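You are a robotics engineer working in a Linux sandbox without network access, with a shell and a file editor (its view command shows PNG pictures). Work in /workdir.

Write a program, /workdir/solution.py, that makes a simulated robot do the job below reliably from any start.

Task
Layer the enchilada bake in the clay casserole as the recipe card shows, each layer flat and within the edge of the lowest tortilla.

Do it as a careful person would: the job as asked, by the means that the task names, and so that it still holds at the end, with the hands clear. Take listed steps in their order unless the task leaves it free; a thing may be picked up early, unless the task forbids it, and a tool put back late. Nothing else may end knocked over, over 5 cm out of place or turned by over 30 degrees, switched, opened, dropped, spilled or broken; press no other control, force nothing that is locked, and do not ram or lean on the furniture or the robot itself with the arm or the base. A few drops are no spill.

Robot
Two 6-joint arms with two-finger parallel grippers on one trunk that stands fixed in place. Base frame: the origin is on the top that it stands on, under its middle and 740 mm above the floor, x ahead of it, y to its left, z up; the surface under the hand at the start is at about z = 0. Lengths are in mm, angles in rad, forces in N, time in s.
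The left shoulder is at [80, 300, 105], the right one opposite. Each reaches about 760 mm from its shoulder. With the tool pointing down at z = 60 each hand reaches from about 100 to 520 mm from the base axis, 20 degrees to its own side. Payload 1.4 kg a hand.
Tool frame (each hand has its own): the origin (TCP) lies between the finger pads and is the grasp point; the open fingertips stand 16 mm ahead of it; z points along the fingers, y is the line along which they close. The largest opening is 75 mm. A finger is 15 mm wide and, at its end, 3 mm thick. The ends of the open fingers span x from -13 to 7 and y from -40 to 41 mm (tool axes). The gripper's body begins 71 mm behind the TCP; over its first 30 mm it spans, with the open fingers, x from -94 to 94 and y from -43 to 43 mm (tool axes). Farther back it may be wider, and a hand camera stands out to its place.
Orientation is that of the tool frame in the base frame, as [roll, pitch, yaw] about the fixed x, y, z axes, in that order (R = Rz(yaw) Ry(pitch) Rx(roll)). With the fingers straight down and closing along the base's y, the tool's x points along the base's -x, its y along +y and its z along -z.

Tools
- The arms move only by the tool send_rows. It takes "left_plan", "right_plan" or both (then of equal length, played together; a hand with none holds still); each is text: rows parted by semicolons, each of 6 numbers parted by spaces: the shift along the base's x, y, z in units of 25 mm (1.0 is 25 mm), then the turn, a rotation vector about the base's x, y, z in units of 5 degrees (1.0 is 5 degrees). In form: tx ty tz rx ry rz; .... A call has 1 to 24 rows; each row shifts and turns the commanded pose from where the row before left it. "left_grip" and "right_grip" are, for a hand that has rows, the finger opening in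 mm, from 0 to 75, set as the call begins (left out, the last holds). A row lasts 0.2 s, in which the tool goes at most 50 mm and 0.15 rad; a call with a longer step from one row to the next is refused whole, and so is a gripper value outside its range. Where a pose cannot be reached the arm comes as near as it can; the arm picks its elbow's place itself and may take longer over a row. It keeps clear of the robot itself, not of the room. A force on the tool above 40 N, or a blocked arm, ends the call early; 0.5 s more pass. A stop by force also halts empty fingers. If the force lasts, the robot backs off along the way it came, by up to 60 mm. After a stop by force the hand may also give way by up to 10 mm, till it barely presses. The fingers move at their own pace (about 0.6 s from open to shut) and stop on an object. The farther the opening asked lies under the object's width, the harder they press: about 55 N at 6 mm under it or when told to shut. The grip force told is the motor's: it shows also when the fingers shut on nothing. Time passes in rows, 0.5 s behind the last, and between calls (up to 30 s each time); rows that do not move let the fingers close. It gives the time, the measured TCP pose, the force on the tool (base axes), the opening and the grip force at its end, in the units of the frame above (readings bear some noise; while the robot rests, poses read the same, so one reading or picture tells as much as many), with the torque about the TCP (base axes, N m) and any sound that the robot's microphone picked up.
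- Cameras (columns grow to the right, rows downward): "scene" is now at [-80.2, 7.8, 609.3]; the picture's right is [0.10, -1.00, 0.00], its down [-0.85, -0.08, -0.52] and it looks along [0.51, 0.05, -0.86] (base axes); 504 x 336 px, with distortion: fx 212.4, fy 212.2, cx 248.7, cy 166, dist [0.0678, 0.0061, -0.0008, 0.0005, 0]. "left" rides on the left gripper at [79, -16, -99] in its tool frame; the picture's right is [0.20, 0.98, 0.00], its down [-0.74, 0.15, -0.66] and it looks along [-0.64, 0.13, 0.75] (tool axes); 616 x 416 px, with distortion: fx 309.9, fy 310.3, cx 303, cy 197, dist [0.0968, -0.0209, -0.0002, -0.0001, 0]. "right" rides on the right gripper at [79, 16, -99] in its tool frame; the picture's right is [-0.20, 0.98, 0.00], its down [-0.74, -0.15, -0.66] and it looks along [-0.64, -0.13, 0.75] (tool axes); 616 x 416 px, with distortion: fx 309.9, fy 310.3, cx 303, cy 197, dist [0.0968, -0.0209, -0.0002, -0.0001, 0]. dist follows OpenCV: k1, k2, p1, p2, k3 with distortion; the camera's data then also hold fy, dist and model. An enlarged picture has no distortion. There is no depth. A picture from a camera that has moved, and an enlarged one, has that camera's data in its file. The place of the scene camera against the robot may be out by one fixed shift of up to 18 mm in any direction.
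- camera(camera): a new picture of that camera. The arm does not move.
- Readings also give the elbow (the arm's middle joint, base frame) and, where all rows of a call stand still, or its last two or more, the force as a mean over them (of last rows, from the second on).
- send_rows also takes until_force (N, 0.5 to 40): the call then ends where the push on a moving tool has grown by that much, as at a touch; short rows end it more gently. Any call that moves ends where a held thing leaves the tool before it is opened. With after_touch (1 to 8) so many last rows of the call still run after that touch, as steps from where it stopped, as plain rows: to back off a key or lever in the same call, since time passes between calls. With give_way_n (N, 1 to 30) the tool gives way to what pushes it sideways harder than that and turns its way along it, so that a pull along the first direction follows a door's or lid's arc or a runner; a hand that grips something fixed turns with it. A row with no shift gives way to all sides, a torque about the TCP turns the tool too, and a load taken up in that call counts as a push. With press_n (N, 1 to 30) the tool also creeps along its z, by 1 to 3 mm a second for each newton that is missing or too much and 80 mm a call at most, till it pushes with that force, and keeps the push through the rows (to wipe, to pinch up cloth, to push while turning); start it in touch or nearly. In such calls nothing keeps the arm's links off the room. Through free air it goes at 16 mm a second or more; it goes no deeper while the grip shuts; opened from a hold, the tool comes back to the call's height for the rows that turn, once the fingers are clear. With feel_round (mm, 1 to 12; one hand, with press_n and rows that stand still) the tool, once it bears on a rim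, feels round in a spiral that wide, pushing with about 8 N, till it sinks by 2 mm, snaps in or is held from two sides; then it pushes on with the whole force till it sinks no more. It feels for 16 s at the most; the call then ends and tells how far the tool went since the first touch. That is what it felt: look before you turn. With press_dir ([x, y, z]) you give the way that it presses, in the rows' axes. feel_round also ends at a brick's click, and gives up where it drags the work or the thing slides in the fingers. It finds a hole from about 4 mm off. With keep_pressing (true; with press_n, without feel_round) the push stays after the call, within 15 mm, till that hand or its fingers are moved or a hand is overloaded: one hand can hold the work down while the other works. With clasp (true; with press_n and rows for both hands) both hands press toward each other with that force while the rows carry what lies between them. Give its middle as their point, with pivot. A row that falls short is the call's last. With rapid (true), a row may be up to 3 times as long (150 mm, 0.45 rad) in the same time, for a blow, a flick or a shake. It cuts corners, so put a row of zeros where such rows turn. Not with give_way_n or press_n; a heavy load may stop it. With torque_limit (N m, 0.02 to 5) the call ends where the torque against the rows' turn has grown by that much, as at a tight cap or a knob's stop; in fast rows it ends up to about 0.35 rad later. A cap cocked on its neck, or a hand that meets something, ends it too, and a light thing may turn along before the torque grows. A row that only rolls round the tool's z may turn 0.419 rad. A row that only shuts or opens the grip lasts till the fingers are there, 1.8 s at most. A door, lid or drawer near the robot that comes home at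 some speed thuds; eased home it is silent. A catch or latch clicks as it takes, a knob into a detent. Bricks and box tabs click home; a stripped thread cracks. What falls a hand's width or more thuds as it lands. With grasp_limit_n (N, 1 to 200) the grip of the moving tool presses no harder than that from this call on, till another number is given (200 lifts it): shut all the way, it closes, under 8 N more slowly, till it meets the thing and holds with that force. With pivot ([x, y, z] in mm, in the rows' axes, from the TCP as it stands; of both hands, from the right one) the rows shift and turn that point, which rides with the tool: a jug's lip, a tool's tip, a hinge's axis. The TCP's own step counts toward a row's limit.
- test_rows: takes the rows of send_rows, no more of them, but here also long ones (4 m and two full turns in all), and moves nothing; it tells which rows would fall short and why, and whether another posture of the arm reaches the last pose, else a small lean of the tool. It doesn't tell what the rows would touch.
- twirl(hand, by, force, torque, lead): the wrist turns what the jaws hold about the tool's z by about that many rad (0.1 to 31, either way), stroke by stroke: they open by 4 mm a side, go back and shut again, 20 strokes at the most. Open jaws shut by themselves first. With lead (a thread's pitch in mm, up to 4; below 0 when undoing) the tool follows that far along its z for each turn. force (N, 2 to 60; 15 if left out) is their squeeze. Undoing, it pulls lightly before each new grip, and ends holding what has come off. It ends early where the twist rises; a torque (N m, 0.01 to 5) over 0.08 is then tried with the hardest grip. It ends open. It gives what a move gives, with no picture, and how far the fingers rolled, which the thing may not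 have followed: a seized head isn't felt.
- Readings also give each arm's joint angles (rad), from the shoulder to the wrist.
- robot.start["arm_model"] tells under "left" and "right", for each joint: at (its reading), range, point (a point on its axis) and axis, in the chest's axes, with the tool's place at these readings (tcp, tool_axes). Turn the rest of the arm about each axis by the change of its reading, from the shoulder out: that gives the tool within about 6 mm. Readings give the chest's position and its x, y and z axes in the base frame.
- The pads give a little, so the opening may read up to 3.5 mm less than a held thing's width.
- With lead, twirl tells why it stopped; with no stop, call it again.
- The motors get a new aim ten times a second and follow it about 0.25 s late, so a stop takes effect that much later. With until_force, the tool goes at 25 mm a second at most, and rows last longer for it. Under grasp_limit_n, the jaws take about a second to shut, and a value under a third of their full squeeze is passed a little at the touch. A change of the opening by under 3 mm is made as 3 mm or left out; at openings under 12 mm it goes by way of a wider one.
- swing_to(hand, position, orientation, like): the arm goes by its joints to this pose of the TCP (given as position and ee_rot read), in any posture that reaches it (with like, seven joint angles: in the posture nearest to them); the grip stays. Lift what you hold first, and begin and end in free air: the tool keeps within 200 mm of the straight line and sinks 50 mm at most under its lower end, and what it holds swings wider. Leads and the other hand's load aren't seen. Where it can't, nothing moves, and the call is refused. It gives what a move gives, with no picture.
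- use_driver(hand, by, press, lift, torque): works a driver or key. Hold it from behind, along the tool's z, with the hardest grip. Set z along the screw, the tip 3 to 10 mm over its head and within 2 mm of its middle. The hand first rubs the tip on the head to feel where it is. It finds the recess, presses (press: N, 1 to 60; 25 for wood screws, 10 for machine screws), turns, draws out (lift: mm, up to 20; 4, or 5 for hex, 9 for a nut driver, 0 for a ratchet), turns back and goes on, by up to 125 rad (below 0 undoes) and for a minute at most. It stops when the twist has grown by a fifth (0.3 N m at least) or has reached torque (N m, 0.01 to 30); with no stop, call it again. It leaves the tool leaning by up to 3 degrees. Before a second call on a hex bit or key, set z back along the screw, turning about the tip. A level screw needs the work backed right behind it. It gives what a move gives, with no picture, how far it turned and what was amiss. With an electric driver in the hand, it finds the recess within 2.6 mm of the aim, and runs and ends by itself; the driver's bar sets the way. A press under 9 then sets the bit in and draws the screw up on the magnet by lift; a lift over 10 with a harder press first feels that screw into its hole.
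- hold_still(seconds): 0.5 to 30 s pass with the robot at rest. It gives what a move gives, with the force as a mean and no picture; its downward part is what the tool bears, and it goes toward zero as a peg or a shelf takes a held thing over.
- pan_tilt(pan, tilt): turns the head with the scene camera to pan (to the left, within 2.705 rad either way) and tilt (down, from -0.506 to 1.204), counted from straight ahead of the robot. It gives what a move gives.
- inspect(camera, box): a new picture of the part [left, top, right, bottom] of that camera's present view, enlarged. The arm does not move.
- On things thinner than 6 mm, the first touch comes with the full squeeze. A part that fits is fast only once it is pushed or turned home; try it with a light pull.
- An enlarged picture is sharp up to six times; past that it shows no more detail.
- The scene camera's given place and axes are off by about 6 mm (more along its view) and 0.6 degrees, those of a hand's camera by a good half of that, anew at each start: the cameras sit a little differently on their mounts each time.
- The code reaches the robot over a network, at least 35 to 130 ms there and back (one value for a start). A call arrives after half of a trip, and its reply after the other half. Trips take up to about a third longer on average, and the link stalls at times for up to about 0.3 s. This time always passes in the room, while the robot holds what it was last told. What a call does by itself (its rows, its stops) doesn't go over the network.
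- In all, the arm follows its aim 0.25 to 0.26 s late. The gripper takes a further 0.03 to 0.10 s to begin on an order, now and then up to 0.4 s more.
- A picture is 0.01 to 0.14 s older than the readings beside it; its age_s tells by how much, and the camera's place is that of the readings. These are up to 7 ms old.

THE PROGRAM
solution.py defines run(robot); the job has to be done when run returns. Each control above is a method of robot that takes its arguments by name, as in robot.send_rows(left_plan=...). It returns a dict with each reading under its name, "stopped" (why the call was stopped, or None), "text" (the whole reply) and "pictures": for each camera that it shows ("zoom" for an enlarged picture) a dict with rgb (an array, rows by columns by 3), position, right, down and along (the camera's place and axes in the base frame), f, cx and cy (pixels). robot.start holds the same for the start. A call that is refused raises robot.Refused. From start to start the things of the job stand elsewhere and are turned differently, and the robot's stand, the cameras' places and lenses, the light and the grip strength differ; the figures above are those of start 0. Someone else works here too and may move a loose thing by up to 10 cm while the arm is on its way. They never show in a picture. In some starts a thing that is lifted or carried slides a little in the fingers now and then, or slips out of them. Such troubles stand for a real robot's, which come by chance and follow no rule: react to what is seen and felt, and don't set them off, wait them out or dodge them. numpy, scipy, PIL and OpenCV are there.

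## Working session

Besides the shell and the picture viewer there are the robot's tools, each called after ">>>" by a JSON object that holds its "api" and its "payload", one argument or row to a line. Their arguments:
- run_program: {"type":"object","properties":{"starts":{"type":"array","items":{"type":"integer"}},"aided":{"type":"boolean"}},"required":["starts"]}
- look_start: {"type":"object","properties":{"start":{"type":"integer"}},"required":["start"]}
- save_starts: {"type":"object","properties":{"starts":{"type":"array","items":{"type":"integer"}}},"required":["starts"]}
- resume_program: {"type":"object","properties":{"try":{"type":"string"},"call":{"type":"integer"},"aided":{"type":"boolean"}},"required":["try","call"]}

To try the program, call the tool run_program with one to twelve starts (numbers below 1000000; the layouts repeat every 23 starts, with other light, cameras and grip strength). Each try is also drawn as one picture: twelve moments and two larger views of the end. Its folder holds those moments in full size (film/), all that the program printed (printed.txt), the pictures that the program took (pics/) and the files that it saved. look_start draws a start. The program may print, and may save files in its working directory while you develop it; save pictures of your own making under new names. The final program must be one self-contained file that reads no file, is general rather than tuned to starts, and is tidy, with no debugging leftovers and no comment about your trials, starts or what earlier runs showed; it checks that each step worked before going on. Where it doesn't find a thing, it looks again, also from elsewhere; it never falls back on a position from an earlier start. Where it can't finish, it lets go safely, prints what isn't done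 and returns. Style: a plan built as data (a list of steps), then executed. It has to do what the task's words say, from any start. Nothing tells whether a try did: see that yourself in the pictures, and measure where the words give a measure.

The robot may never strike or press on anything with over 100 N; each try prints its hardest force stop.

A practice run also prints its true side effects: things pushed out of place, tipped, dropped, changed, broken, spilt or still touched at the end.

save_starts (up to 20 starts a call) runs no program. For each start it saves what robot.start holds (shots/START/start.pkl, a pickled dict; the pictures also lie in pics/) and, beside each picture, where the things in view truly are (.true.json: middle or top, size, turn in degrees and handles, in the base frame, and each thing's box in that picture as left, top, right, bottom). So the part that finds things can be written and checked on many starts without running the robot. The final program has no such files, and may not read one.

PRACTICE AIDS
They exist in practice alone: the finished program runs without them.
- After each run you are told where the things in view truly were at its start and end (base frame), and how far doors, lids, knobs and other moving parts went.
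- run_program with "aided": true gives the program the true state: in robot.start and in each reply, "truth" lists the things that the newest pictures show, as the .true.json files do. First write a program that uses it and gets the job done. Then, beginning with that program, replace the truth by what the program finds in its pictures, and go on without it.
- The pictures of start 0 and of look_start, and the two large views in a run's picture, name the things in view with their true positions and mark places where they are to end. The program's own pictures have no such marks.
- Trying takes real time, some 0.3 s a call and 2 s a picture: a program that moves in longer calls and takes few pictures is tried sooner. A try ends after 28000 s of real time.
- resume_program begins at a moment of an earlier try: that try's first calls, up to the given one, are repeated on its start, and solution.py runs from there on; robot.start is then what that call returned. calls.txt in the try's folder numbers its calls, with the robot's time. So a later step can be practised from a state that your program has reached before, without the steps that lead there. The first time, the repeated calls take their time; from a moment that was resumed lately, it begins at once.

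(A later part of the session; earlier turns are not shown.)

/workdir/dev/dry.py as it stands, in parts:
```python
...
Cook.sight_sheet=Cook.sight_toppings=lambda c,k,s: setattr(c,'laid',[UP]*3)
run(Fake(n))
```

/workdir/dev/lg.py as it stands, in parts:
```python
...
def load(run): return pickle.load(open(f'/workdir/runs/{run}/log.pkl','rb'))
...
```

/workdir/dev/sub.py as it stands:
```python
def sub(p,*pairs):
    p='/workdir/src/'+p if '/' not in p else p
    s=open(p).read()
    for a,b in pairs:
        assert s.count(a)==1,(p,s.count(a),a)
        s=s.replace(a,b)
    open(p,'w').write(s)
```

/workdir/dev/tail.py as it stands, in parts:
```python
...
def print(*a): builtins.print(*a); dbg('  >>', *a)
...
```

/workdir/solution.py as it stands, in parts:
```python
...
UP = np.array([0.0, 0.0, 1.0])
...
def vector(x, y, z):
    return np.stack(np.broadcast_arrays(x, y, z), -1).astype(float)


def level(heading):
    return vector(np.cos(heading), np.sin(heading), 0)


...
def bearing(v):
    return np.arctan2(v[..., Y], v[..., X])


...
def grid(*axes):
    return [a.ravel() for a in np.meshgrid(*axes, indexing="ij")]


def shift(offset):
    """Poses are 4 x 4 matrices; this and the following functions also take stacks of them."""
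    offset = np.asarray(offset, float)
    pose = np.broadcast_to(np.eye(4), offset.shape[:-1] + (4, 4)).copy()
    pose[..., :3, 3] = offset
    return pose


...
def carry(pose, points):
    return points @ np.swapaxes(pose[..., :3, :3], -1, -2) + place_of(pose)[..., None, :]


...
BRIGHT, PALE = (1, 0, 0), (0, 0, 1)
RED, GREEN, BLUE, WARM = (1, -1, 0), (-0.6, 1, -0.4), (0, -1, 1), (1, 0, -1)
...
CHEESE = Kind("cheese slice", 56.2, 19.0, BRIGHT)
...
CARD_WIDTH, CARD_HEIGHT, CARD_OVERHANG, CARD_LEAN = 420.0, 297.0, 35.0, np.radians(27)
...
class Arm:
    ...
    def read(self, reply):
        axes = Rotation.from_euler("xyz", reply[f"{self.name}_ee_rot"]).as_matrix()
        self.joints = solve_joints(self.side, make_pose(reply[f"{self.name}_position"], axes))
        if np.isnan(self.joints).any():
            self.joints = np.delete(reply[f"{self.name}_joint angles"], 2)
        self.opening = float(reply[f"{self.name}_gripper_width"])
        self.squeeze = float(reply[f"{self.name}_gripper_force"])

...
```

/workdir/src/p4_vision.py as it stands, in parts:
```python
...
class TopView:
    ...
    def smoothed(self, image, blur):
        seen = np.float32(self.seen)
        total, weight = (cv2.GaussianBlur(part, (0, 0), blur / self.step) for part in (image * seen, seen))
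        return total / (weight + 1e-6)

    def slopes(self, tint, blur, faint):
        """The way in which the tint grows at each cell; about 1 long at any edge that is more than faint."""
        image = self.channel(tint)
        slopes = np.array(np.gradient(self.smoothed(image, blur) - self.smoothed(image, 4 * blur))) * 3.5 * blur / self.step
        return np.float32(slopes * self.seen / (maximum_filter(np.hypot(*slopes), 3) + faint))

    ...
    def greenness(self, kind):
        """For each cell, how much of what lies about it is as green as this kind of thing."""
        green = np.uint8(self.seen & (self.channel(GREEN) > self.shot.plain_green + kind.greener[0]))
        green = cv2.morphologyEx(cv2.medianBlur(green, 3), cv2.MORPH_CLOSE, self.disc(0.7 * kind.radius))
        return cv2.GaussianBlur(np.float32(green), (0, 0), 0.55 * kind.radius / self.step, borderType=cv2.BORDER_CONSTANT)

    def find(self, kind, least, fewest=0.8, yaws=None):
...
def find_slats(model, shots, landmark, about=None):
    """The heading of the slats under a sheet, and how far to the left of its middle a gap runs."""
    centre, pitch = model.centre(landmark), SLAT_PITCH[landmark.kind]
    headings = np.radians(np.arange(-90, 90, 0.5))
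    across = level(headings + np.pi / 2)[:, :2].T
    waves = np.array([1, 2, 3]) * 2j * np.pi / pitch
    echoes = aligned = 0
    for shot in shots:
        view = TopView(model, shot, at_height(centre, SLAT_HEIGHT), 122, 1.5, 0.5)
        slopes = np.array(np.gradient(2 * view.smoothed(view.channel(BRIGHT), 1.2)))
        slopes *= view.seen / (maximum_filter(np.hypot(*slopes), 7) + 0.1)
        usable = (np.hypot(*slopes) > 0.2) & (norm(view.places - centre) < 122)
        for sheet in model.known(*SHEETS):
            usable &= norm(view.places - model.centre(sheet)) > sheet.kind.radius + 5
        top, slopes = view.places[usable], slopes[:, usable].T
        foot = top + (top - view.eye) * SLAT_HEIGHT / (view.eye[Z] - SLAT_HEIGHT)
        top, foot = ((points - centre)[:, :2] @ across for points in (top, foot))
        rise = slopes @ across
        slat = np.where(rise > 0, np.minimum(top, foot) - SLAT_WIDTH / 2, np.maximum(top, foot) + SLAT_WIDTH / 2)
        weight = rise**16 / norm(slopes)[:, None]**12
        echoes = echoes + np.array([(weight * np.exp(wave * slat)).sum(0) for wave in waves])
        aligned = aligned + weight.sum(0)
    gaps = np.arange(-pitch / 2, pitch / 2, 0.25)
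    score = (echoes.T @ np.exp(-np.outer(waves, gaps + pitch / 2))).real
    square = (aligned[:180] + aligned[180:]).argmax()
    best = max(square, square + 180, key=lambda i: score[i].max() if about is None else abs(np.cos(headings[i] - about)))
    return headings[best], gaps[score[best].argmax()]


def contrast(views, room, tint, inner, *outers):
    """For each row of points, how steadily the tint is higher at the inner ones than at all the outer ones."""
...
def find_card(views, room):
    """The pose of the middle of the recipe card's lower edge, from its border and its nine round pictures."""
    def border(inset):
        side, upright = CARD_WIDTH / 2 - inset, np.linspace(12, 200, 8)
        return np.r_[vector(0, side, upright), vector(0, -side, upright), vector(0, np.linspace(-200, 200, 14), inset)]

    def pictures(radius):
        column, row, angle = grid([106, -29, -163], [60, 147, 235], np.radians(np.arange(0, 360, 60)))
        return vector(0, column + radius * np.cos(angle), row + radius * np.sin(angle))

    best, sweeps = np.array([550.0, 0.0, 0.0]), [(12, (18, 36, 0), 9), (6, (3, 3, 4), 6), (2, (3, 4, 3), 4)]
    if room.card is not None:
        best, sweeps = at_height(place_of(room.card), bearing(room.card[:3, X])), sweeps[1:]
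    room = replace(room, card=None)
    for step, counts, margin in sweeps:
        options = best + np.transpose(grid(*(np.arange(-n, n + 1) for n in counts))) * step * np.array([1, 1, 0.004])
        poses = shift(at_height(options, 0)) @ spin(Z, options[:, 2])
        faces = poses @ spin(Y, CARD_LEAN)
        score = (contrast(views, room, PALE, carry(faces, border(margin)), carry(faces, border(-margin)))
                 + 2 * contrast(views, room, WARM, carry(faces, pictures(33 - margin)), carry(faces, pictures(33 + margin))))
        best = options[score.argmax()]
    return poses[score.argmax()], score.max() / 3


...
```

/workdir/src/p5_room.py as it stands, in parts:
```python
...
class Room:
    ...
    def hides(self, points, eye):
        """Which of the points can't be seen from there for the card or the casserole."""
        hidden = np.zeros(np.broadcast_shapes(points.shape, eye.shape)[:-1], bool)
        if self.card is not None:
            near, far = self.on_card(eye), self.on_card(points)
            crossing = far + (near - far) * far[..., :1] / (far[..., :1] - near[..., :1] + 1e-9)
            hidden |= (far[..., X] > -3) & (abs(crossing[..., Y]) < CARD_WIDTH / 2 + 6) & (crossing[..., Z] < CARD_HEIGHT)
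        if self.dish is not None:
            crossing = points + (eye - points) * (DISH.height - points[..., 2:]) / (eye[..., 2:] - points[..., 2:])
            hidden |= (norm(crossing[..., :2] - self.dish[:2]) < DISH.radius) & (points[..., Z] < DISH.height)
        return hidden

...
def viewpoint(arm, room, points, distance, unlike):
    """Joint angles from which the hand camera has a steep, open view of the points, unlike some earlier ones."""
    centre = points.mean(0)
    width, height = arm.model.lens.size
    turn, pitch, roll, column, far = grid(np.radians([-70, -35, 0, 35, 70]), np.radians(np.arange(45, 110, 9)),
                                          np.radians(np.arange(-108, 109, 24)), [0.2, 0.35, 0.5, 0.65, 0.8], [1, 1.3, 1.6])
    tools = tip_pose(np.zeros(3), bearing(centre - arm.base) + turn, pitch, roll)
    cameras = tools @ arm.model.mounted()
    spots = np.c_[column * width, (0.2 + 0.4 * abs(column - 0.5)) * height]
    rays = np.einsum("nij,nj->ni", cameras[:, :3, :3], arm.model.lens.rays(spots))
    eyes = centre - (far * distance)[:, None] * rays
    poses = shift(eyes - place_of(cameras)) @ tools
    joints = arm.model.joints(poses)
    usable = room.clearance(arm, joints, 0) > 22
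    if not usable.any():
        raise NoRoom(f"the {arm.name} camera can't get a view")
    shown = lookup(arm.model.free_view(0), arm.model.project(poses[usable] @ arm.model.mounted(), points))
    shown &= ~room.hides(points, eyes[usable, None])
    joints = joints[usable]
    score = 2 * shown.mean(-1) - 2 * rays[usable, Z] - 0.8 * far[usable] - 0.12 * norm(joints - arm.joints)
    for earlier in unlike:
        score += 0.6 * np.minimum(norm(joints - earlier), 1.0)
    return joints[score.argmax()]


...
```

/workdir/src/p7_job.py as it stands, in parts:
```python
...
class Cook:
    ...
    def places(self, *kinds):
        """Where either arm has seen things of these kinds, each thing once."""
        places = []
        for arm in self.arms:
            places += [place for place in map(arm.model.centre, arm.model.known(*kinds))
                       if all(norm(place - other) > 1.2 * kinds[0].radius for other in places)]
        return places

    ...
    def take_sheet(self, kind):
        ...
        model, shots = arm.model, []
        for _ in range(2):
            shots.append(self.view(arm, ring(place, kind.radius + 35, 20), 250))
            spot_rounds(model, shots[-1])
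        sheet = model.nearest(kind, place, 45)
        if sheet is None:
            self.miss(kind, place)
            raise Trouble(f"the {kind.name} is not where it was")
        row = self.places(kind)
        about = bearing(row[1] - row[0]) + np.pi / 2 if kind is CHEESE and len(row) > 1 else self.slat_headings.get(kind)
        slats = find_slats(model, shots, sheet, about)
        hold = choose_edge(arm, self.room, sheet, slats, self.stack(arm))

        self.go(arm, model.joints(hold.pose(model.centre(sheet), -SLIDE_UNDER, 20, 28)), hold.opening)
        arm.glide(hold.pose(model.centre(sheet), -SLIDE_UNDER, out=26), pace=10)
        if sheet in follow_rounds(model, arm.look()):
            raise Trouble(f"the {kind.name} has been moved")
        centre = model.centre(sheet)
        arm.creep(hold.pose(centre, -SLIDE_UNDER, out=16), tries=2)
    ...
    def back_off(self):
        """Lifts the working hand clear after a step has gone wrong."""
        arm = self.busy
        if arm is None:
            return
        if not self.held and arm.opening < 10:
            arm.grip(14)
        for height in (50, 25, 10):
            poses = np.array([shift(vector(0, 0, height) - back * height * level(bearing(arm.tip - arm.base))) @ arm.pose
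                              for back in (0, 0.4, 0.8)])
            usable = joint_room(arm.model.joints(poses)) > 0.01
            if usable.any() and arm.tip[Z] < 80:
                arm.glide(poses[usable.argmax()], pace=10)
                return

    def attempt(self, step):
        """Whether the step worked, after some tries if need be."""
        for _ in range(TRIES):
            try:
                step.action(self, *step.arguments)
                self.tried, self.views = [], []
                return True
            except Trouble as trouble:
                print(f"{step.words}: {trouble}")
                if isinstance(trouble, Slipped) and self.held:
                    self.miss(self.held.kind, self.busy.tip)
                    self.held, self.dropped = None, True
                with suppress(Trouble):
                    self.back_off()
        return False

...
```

```bash
cd /workdir && python3 - <<'E'
import sys; sys.path.insert(0,'dev')
from sub import sub
sub('p4_vision.py',
('''        slopes = np.array(np.gradient(self.smoothed(image, blur) - self.smoothed(image, 4 * blur))) * 3.5 * blur / self.step
''','''        detail = self.smoothed(image, blur) - self.smoothed(image, 4 * blur)
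        slopes = np.array(np.gradient(detail)) * 3.5 * blur / self.step
'''),
('''        return cv2.GaussianBlur(np.float32(green), (0, 0), 0.55 * kind.radius / self.step, borderType=cv2.BORDER_CONSTANT)
''','''        blur = 0.55 * kind.radius / self.step
        return cv2.GaussianBlur(np.float32(green), (0, 0), blur, borderType=cv2.BORDER_CONSTANT)
'''),
('''    best = max(square, square + 180, key=lambda i: score[i].max() if about is None else abs(np.cos(headings[i] - about)))
''','''    merit = score.max(1) if about is None else abs(np.cos(headings - about))
    best = max(square, square + 180, key=lambda i: merit[i])
'''),
('''        score = (contrast(views, room, PALE, carry(faces, border(margin)), carry(faces, border(-margin)))
                 + 2 * contrast(views, room, WARM, carry(faces, pictures(33 - margin)), carry(faces, pictures(33 + margin))))
''','''        score = contrast(views, room, PALE, carry(faces, border(margin)), carry(faces, border(-margin)))
        score += 2 * contrast(views, room, WARM, *(carry(faces, pictures(33 + out)) for out in (-margin, margin)))
'''))
sub('p5_room.py',
('''            hidden |= (far[..., X] > -3) & (abs(crossing[..., Y]) < CARD_WIDTH / 2 + 6) & (crossing[..., Z] < CARD_HEIGHT)
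''','''            within = (abs(crossing[..., Y]) < CARD_WIDTH / 2 + 6) & (crossing[..., Z] < CARD_HEIGHT)
            hidden |= within & (far[..., X] > -3)
'''),
('''    turn, pitch, roll, column, far = grid(np.radians([-70, -35, 0, 35, 70]), np.radians(np.arange(45, 110, 9)),
                                          np.radians(np.arange(-108, 109, 24)), [0.2, 0.35, 0.5, 0.65, 0.8], [1, 1.3, 1.6])
''','''    turn, pitch, roll, column, far = grid(np.radians([-70, -35, 0, 35, 70]), np.radians(np.arange(45, 110, 9)),
                                          np.radians(np.arange(-108, 109, 24)), np.linspace(0.2, 0.8, 5), [1, 1.3, 1.6])
'''))
sub('p7_job.py',
('''        row = self.places(kind)
        about = bearing(row[1] - row[0]) + np.pi / 2 if kind is CHEESE and len(row) > 1 else self.slat_headings.get(kind)
''','''        row, about = self.places(kind), self.slat_headings.get(kind)
        if kind is CHEESE and len(row) > 1:
            about = bearing(row[1] - row[0]) + np.pi / 2
'''),
('''            poses = np.array([shift(vector(0, 0, height) - back * height * level(bearing(arm.tip - arm.base))) @ arm.pose
                              for back in (0, 0.4, 0.8)])
''','''            poses = shift(height * (UP - np.outer([0, 0.4, 0.8], level(bearing(arm.tip - arm.base))))) @ arm.pose
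'''),
('''            except Trouble as trouble:
                print(f"{step.words}: {trouble}")''','''            except (Trouble, ValueError) as trouble:  # a fit to a poor picture may have no solution
                print(f"{step.words}: {trouble}")'''))
E
awk 'length>120{print FILENAME": "FNR": "length}' src/p*.py; cat src/p*.py > solution.py; python3 -c "import ast;ast.parse(open('solution.py').read())"; python3 dev/dry.py 3 >/dev/null 2>&1; tail -1 tmp/f3/dbg.txt; grep '>>' tmp/f3/dbg.txt; python3 - <<'E'
import pickle
L=pickle.load(open('/workdir/tmp/layouts.pkl','rb'))
for t in L[3]: print(t['name'],[round(x) for x in t['centre']])
E
cat dev/tail.py | head -70
```

```text
end 1066.8000000000825 calls 670 pics 145 cpu 31
  >> layer 6, onion slice 3 of 3: no onion slice is to be seen
  >> The bake is layered.
sauced tortilla [245, 19, 19]
sauced tortilla [217, 182, 19]
sauced tortilla [377, 125, 19]
cheese slice [155, -436, 19]
cheese slice [127, -565, 19]
cheese slice [99, -694, 19]
mushroom slice [422, -748, 5]
mushroom slice [611, -557, 5]
mushroom slice [487, -560, 13]
onion slice [467, -618, 13]
onion slice [304, -752, 5]
onion slice [362, -583, 13]
jalapeno ring [423, -372, 5]
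jalapeno ring [609, -460, 5]
jalapeno ring [496, -675, 13]
clay casserole [252, -216, 22]
long slatted rack [127, -565, 9]
import inspect as _inspect, traceback
_run = run
def print(*a): builtins.print(*a); dbg('  >>', *a)
def _r(v, n=0): return str(np.round(np.asarray(v, float), n).astype(int if n == 0 else float).tolist()).replace(' ', '')
def _truth(robot, kind, near):
    L = [t for t in robot.truth or [] if kind.name[:4] in t['name'] or (kind is DISH and 'cass' in t['name'])]
    return min(L, key=lambda t: norm((np.array(t['centre']) - near) * [1, 1, 3]), default=None)
def _err(robot, m, l):
    t = _truth(robot, l.kind, m.centre(l))
    return l.kind.name[:2] + (_r((m.centre(l) - t['centre'] - 5 * UP)[:3 if l.kind in TOPPINGS else 2]) if t else '?')
def _hook(owner, name, after):
    old = getattr(owner, name) if owner else globals()[name]
    def new(*a, **k):
        r = old(*a, **k); after(r, *a, **k); return r
    setattr(owner, name, new) if owner else globals().__setitem__(name, new)
def _hooks(robot):
    S = robot.S = dict(cook=None, all=list(robot.truth or []))
    _hook(Cook, '__init__', lambda r, c, rb: S.update(cook=c))
    def looked(shot, arm, *a, **k):
        c, m = S['cook'], arm.model
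        fn = [f.function for f in _inspect.stack(0) if hasattr(Cook, f.function)]
        S['all'] += [t for t in robot.truth or [] if not any(o['name'] == t['name'] and norm(np.array(o['centre']) - t['centre']) < 8 for o in S['all'])]
        robot.snaps.append(dict(i=len(robot.calls) - 1, fn=fn, h=arm.name, q=shot.joints, w=arm.opening, state=m.state.copy(), cov=m.covariance.astype(np.float32),
                                marks=[(l.kind.name, l.index, l.yaw, l.support, l.lie and vars(l.lie)) for l in m.landmarks], height=c.height, off=c.off_centre, step=robot.tag,
                                held=c.held and c.held.kind.name, room=(c.room.dish, c.room.card, c.room.back_wall, c.room.right_wall, list(c.room.racks))))
    _hook(Arm, 'look', looked)
    old = Cook.attempt
    def attempt(c, step):
        robot.tag = step.words; dbg('==', step.words, 't', round(robot.time), 'cpu', round(time.process_time())); return old(c, step)
    Cook.attempt = attempt
    def surveyed(r, c):
        keep, robot.truth = robot.truth, S['all']
        dbg('  ', *[a.name[0] + ': ' + ' '.join(_err(robot, a.model, l) for l in a.model.landmarks) for a in c.arms], 'card', _r(place_of(c.room.card)[:2]), 'walls', c.room.right_wall, c.room.back_wall)
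        robot.truth = keep
    _hook(Cook, 'survey', surveyed)
    _hook(None, 'find_card', lambda r, *a: dbg('   card', round(r[1], 2)))
    _hook(None, 'find_wall', lambda r, *a: dbg('   wall', round(r[1], 2)))
    _hook(None, 'find_slats', lambda r, m, sh, l, ab: dbg('   slats', _r(np.degrees(r[0])), 'gap', r[1], 'racks', [t['yaw'] for t in S['all'] if 'rack' in t['name']][:2], _err(robot, m, l)))
    def hold(h): return 'hd %s p %s r %s off %s w %s' % (*(_r(np.degrees(v)) for v in (h.heading, h.pitch, h.roll)), _r(h.offset, 1), _r(h.opening))
    _hook(None, 'choose_edge', lambda h, arm, room, l, sl, st, *a: dbg('   edge', arm.name, _r(arm.model.centre(l)), hold(h), 'spare', _r(room_in_rack(arm.model, l, sl, h), 1)))
    _hook(None, 'choose_pinch', lambda h, arm, room, l, *_: dbg('   pinch', arm.name, _r(arm.model.centre(l)), _err(robot, arm.model, l), 'tilt', _r(np.degrees(leans(l.lie, h.heading))), 'turn', _r(np.degrees(h.heading - l.yaw) % 180), hold(h),
          'clear', _r(room.pose_clearance(arm, h.pose(arm.model.centre(l))[None], 60, True))))
    def gripped(r, arm, w, **k):
        dbg('   grip', _r(w), '->', arm.opening, 'tip', _r(arm.tip, 1), 'hd', _r(np.degrees(bearing(arm.pose[:3, 2]))), 'p', _r(np.degrees(np.arcsin(-arm.pose[2, 2]))), robot.calls[-1][3].get(arm.name + '_gripper_force'))
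    _hook(Arm, 'grip', gripped)
    def note(what):
        def after(r, *a, **k):
            h = r[0] if isinstance(r, tuple) else r
            robot.notes.append((what, len(robot.calls), robot.tag, a[0].name, dict(vars(h)), [x for x in a if isinstance(x, np.ndarray)], len(a)))
        return after
    for name in ('choose_trailing', 'choose_setting', 'choose_edge', 'choose_pinch'): _hook(None, name, note(name))
    _hook(Cook, 'take_sheet', lambda r, c, k: dbg('   held', _r(c.held.hold.offset, 1), 'tip', _r(c.held.arm.tip), c.held.arm.opening))
    _hook(Cook, 'take_topping', lambda r, c, k: dbg('   held', _r(c.held.hold.offset, 1), c.held.arm.opening))
    def result(r, c, kind, n):
        d = _truth(robot, DISH, c.room.dish)
        if not d: return
        d = np.array(d['centre'], float)
        L = [t for t in robot.truth if kind.name[:4] in t['name'] and norm((t['centre'] - d)[:2]) < 110]
        dbg('   RESULT', 'dish', _r((c.busy.model.centre(c.busy.model.known(DISH)[0]) - d)[:2]), 'off', _r(c.off_centre[:2], 1), 'h', c.height,
            *[_r(t['centre'] - at_height(d, 0)) + (' top %s open %s' % (t.get('top_z'), t.get('lies_open')) if kind in SHEETS else ' tilt %s' % t.get('tilt')) for t in L])
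    _hook(Cook, 'check_layer', result)
    _hook(Cook, 'sight_layer', lambda r, c, *a: dbg('   laid', *[_r(p[:2]) for p in c.laid], 'views', len(c.views), 'strays', len(c.places(*TOPPINGS)) and sum(norm((p - c.room.dish)[:2]) < 100 for p in c.places(*TOPPINGS))))
def run(robot):
    robot = Spy(robot); robot.snaps = []; robot.notes = []; _hooks(robot)
    try: _run(robot)
    except BaseException: dbg(traceback.format_exc())
    dbg('end', robot.time, 'calls', len(robot.calls), 'pics', len(robot.snaps), 'cpu', round(time.process_time())); robot.save(); pickle.dump(robot.snaps, open('snaps.pkl', 'wb')); pickle.dump(robot.notes, open('notes.pkl', 'wb'))
```

```bash
cd /workdir && sed -e 's/^run(Fake(n))/_v=Cook.view\ndef view(c,arm,pts,d):\n    s=_v(c,arm,pts,d); i=np.unravel_index(norm(TABLE-[467,-618,10]).argmin(),TABLE.shape[:2]); dbg("   view",arm.name,_r(pts.mean(0)),"eye",_r(place_of(arm.model.camera(s.joints))),"looks",c.room.looks[i],"known",[_r(p) for p in c.places(ONION)]); return s\nCook.view=view\nrun(Fake(n))/' dev/dry.py > tmp/dry2.py && python3 tmp/dry2.py 3 >/dev/null 2>&1; grep -E "view r|view l|==|>>" tmp/f3/dbg.txt | sed -n '/layer 3, mushroom slice 1/,/check layer 6/p' | cut -c1-130 | awk 'NR<=70'
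```

```text
== layer 3, mushroom slice 1 of 3 t 197 cpu 6
   view right [487,-560,18] eye [509,-524,202] looks 1.5 known ['[362,-583,18]', '[304,-752,10]']
== layer 3, mushroom slice 2 of 3 t 234 cpu 7
   view right [422,-748,10] eye [419,-676,185] looks 1.5 known ['[362,-583,18]', '[304,-752,10]']
== layer 3, mushroom slice 3 of 3 t 273 cpu 7
   view right [611,-557,10] eye [602,-506,192] looks 1.5 known ['[362,-583,18]', '[304,-752,10]']
== check layer 3 t 312 cpu 8
   view right [252,-216,43] eye [256,-162,391] looks 1.5 known ['[362,-583,18]', '[304,-752,10]']
== layer 4, tortilla 1 of 1 t 317 cpu 8
   view right [217,182,19] eye [109,150,402] looks 1.5 known ['[362,-583,18]', '[304,-752,10]']
   view right [217,182,19] eye [167,36,385] looks 1.5 known ['[362,-583,18]', '[304,-752,10]']
== check layer 4 t 363 cpu 9
   view right [252,-216,43] eye [167,-304,284] looks 1.5 known ['[362,-583,18]', '[304,-752,10]']
== layer 5, cheese slice 1 of 1 t 367 cpu 9
   view right [99,-694,19] eye [15,-537,376] looks 1.5 known ['[362,-583,18]', '[304,-752,10]']
   view right [99,-694,19] eye [-22,-722,318] looks 1.5 known ['[362,-583,18]', '[304,-752,10]']
== check layer 5 t 414 cpu 10
   view right [252,-216,43] eye [232,-336,284] looks 1.5 known ['[362,-583,18]', '[304,-752,10]']
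== layer 6, onion slice 1 of 3 t 421 cpu 10
   view right [362,-583,18] eye [324,-589,204] looks 1.5 known ['[362,-583,18]', '[304,-752,10]']
== layer 6, onion slice 2 of 3 t 452 cpu 11
   view right [304,-752,10] eye [327,-706,192] looks 1.5 known ['[304,-752,10]']
== layer 6, onion slice 3 of 3 t 491 cpu 12
   view right [498,-430,10] eye [408,-460,230] looks 1.5 known []
   view right [334,-348,10] eye [278,-410,235] looks 1.5 known []
   view right [394,-91,10] eye [365,-178,231] looks 1.5 known []
   view right [286,-411,10] eye [218,-357,235] looks 1.5 known []
   view right [644,-402,10] eye [471,-481,255] looks 1.5 known []
   view right [378,-177,10] eye [348,-259,234] looks 1.5 known []
   view right [483,27,10] eye [520,-57,231] looks 1.5 known []
   view right [504,-769,10] eye [376,-766,213] looks 1.5 known []
   view right [326,-112,10] eye [420,-184,217] looks 1.5 known []
   view right [360,-260,10] eye [388,-311,244] looks 1.5 known []
   view right [598,42,10] eye [477,52,298] looks 1.5 known []
   view right [203,-744,10] eye [176,-655,228] looks 1.5 known []
   view right [200,-481,10] eye [225,-452,246] looks 1.5 known []
   view right [306,-61,10] eye [252,-52,243] looks 1.5 known []
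   view right [498,-430,10] eye [513,-379,243] looks 1.5 known []
   view right [418,27,10] eye [379,67,242] looks 1.5 known []
   view right [186,-634,10] eye [217,-615,248] looks 1.5 known []
   view right [265,-87,10] eye [221,-52,243] looks 1.5 known []
   view left [491,136,10] eye [379,95,218] looks 1.5 known []
   view right [623,-706,10] eye [596,-617,231] looks 1.5 known []
   view right [357,1,10] eye [316,9,248] looks 1.5 known []
   view right [645,-430,10] eye [504,-520,270] looks 1.5 known []
   view left [414,265,10] eye [383,224,245] looks 1.5 known []
   view left [459,53,10] eye [425,56,248] looks 1.5 known []
  >> layer 6, onion slice 3 of 3: no onion slice is to be seen
   view right [199,-83,10] eye [163,-88,247] looks 1.5 known []
   view right [633,2,10] eye [421,56,103] looks 1.5 known []
   view left [504,352,10] eye [513,300,245] looks 1.5 known []
   view left [636,139,10] eye [559,83,229] looks 1.5 known []
   view right [496,-434,10] eye [378,-439,218] looks 1.5 known []
   view right [362,-263,10] eye [334,-380,218] looks 1.5 known []
   view right [162,-792,10] eye [59,-715,212] looks 1.5 known []
   view left [327,257,10] eye [278,245,244] looks 1.5 known []
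   view right [152,-51,10] eye [154,-145,231] looks 1.5 known []
   view left [451,179,10] eye [412,145,244] looks 1.5 known []
   view right [642,-483,10] eye [526,-439,214] looks 1.5 known []
   view left [478,469,10] eye [434,427,242] looks 1.5 known []
   view right [329,-113,10] eye [294,-104,247] looks 1.5 known []
   view left [585,354,10] eye [531,325,241] looks 1.5 known []
   view left [311,426,10] eye [304,374,244] looks 1.5 known []
   view right [309,-60,10] eye [250,5,234] looks 1.5 known []
   view right [494,-445,10] eye [465,-421,246] looks 1.5 known []
   view right [425,32,10] eye [371,42,243] looks 1.5 known []
   view right [642,-400,10] eye [452,-492,122] looks 1.5 known []
   view left [265,285,10] eye [205,266,242] looks 1.5 known []
   view right [486,39,10] eye [370,-50,198] looks 1.5 known []
   view right [286,-438,10] eye [300,-404,248] looks 1.5 known []
```

```bash
cd /workdir && grep -E "view r|view l|==|>>" tmp/f3/dbg.txt | sed -n '1,/layer 3, mushroom slice 1/p' | cut -c1-150; grep -n "CARD_" src/p2_camera.py | head -3
```

```text
== look over the table t 0 cpu 1
== layer 1, tortilla 1 of 1 t 71 cpu 1
   view right [245,19,19] eye [100,-44,388] looks 0.0 known []
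   view right [245,19,19] eye [203,97,330] looks 0.0 known []
== check layer 1 t 122 cpu 2
   view right [252,-216,43] eye [232,-336,287] looks 0.0 known []
== layer 2, cheese slice 1 of 1 t 125 cpu 2
   view right [424,-301,10] eye [343,-343,232] looks 0.0 known []
   view right [376,-394,10] eye [277,-363,227] looks 0.0 known []
   view right [592,-501,10] eye [481,-586,288] looks 0.0 known []
   view right [448,-563,10] eye [406,-645,231] looks 0.0 known []
   view right [406,-644,10] eye [350,-717,230] looks 0.5 known []
   view right [301,-498,10] eye [215,-515,235] looks 1.5 known ['[362,-583,18]']
   view right [519,-592,10] eye [476,-503,227] looks 1.5 known ['[362,-583,18]']
   view right [413,-763,10] eye [442,-615,197] looks 1.5 known ['[362,-583,18]']
   view right [285,-556,10] eye [329,-509,242] looks 1.5 known ['[362,-583,18]', '[304,-752,10]']
   view right [127,-565,19] eye [172,-503,335] looks 1.5 known ['[362,-583,18]', '[304,-752,10]']
   view right [127,-565,19] eye [200,-477,401] looks 1.5 known ['[362,-583,18]', '[304,-752,10]']
== check layer 2 t 194 cpu 6
   view right [252,-216,43] eye [206,-184,391] looks 1.5 known ['[362,-583,18]', '[304,-752,10]']
== layer 3, mushroom slice 1 of 3 t 197 cpu 6
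115:CARD_WIDTH, CARD_HEIGHT, CARD_OVERHANG, CARD_LEAN = 420.0, 297.0, 35.0, np.radians(27)
```

```bash
cd /workdir && python3 - <<'E'
import sys; sys.path.insert(0,'dev')
from sub import sub
sub('p5_room.py',('''            hidden |= within & (far[..., X] > -3)
''','''            hidden |= within & (far[..., X] > -3) & (near[..., X] < 0)
'''))
E
cat src/p*.py > solution.py; for n in 0 3 7; do python3 dev/dry.py $n >/dev/null 2>&1; tail -1 tmp/f$n/dbg.txt; grep -E '>>|Error' tmp/f$n/dbg.txt; done; grep -c "" solution.py; grep -nE "open\(|pickle|truth|dbg" solution.py; for s in 48 49 50 53 54 55 67 57 64 60 46 68; do echo -n "$s:$((s%23)) "; done
```

```text
end 729.4000000000246 calls 490 pics 98 cpu 19
  >> The bake is layered.
end 756.200000000029 calls 500 pics 99 cpu 20
  >> The bake is layered.
end 815.800000000041 calls 544 pics 116 cpu 21
  >> The bake is layered.
1947
48:2 49:3 50:4 53:7 54:8 55:9 67:21 57:11 64:18 60:14 46:0 68:22 
```

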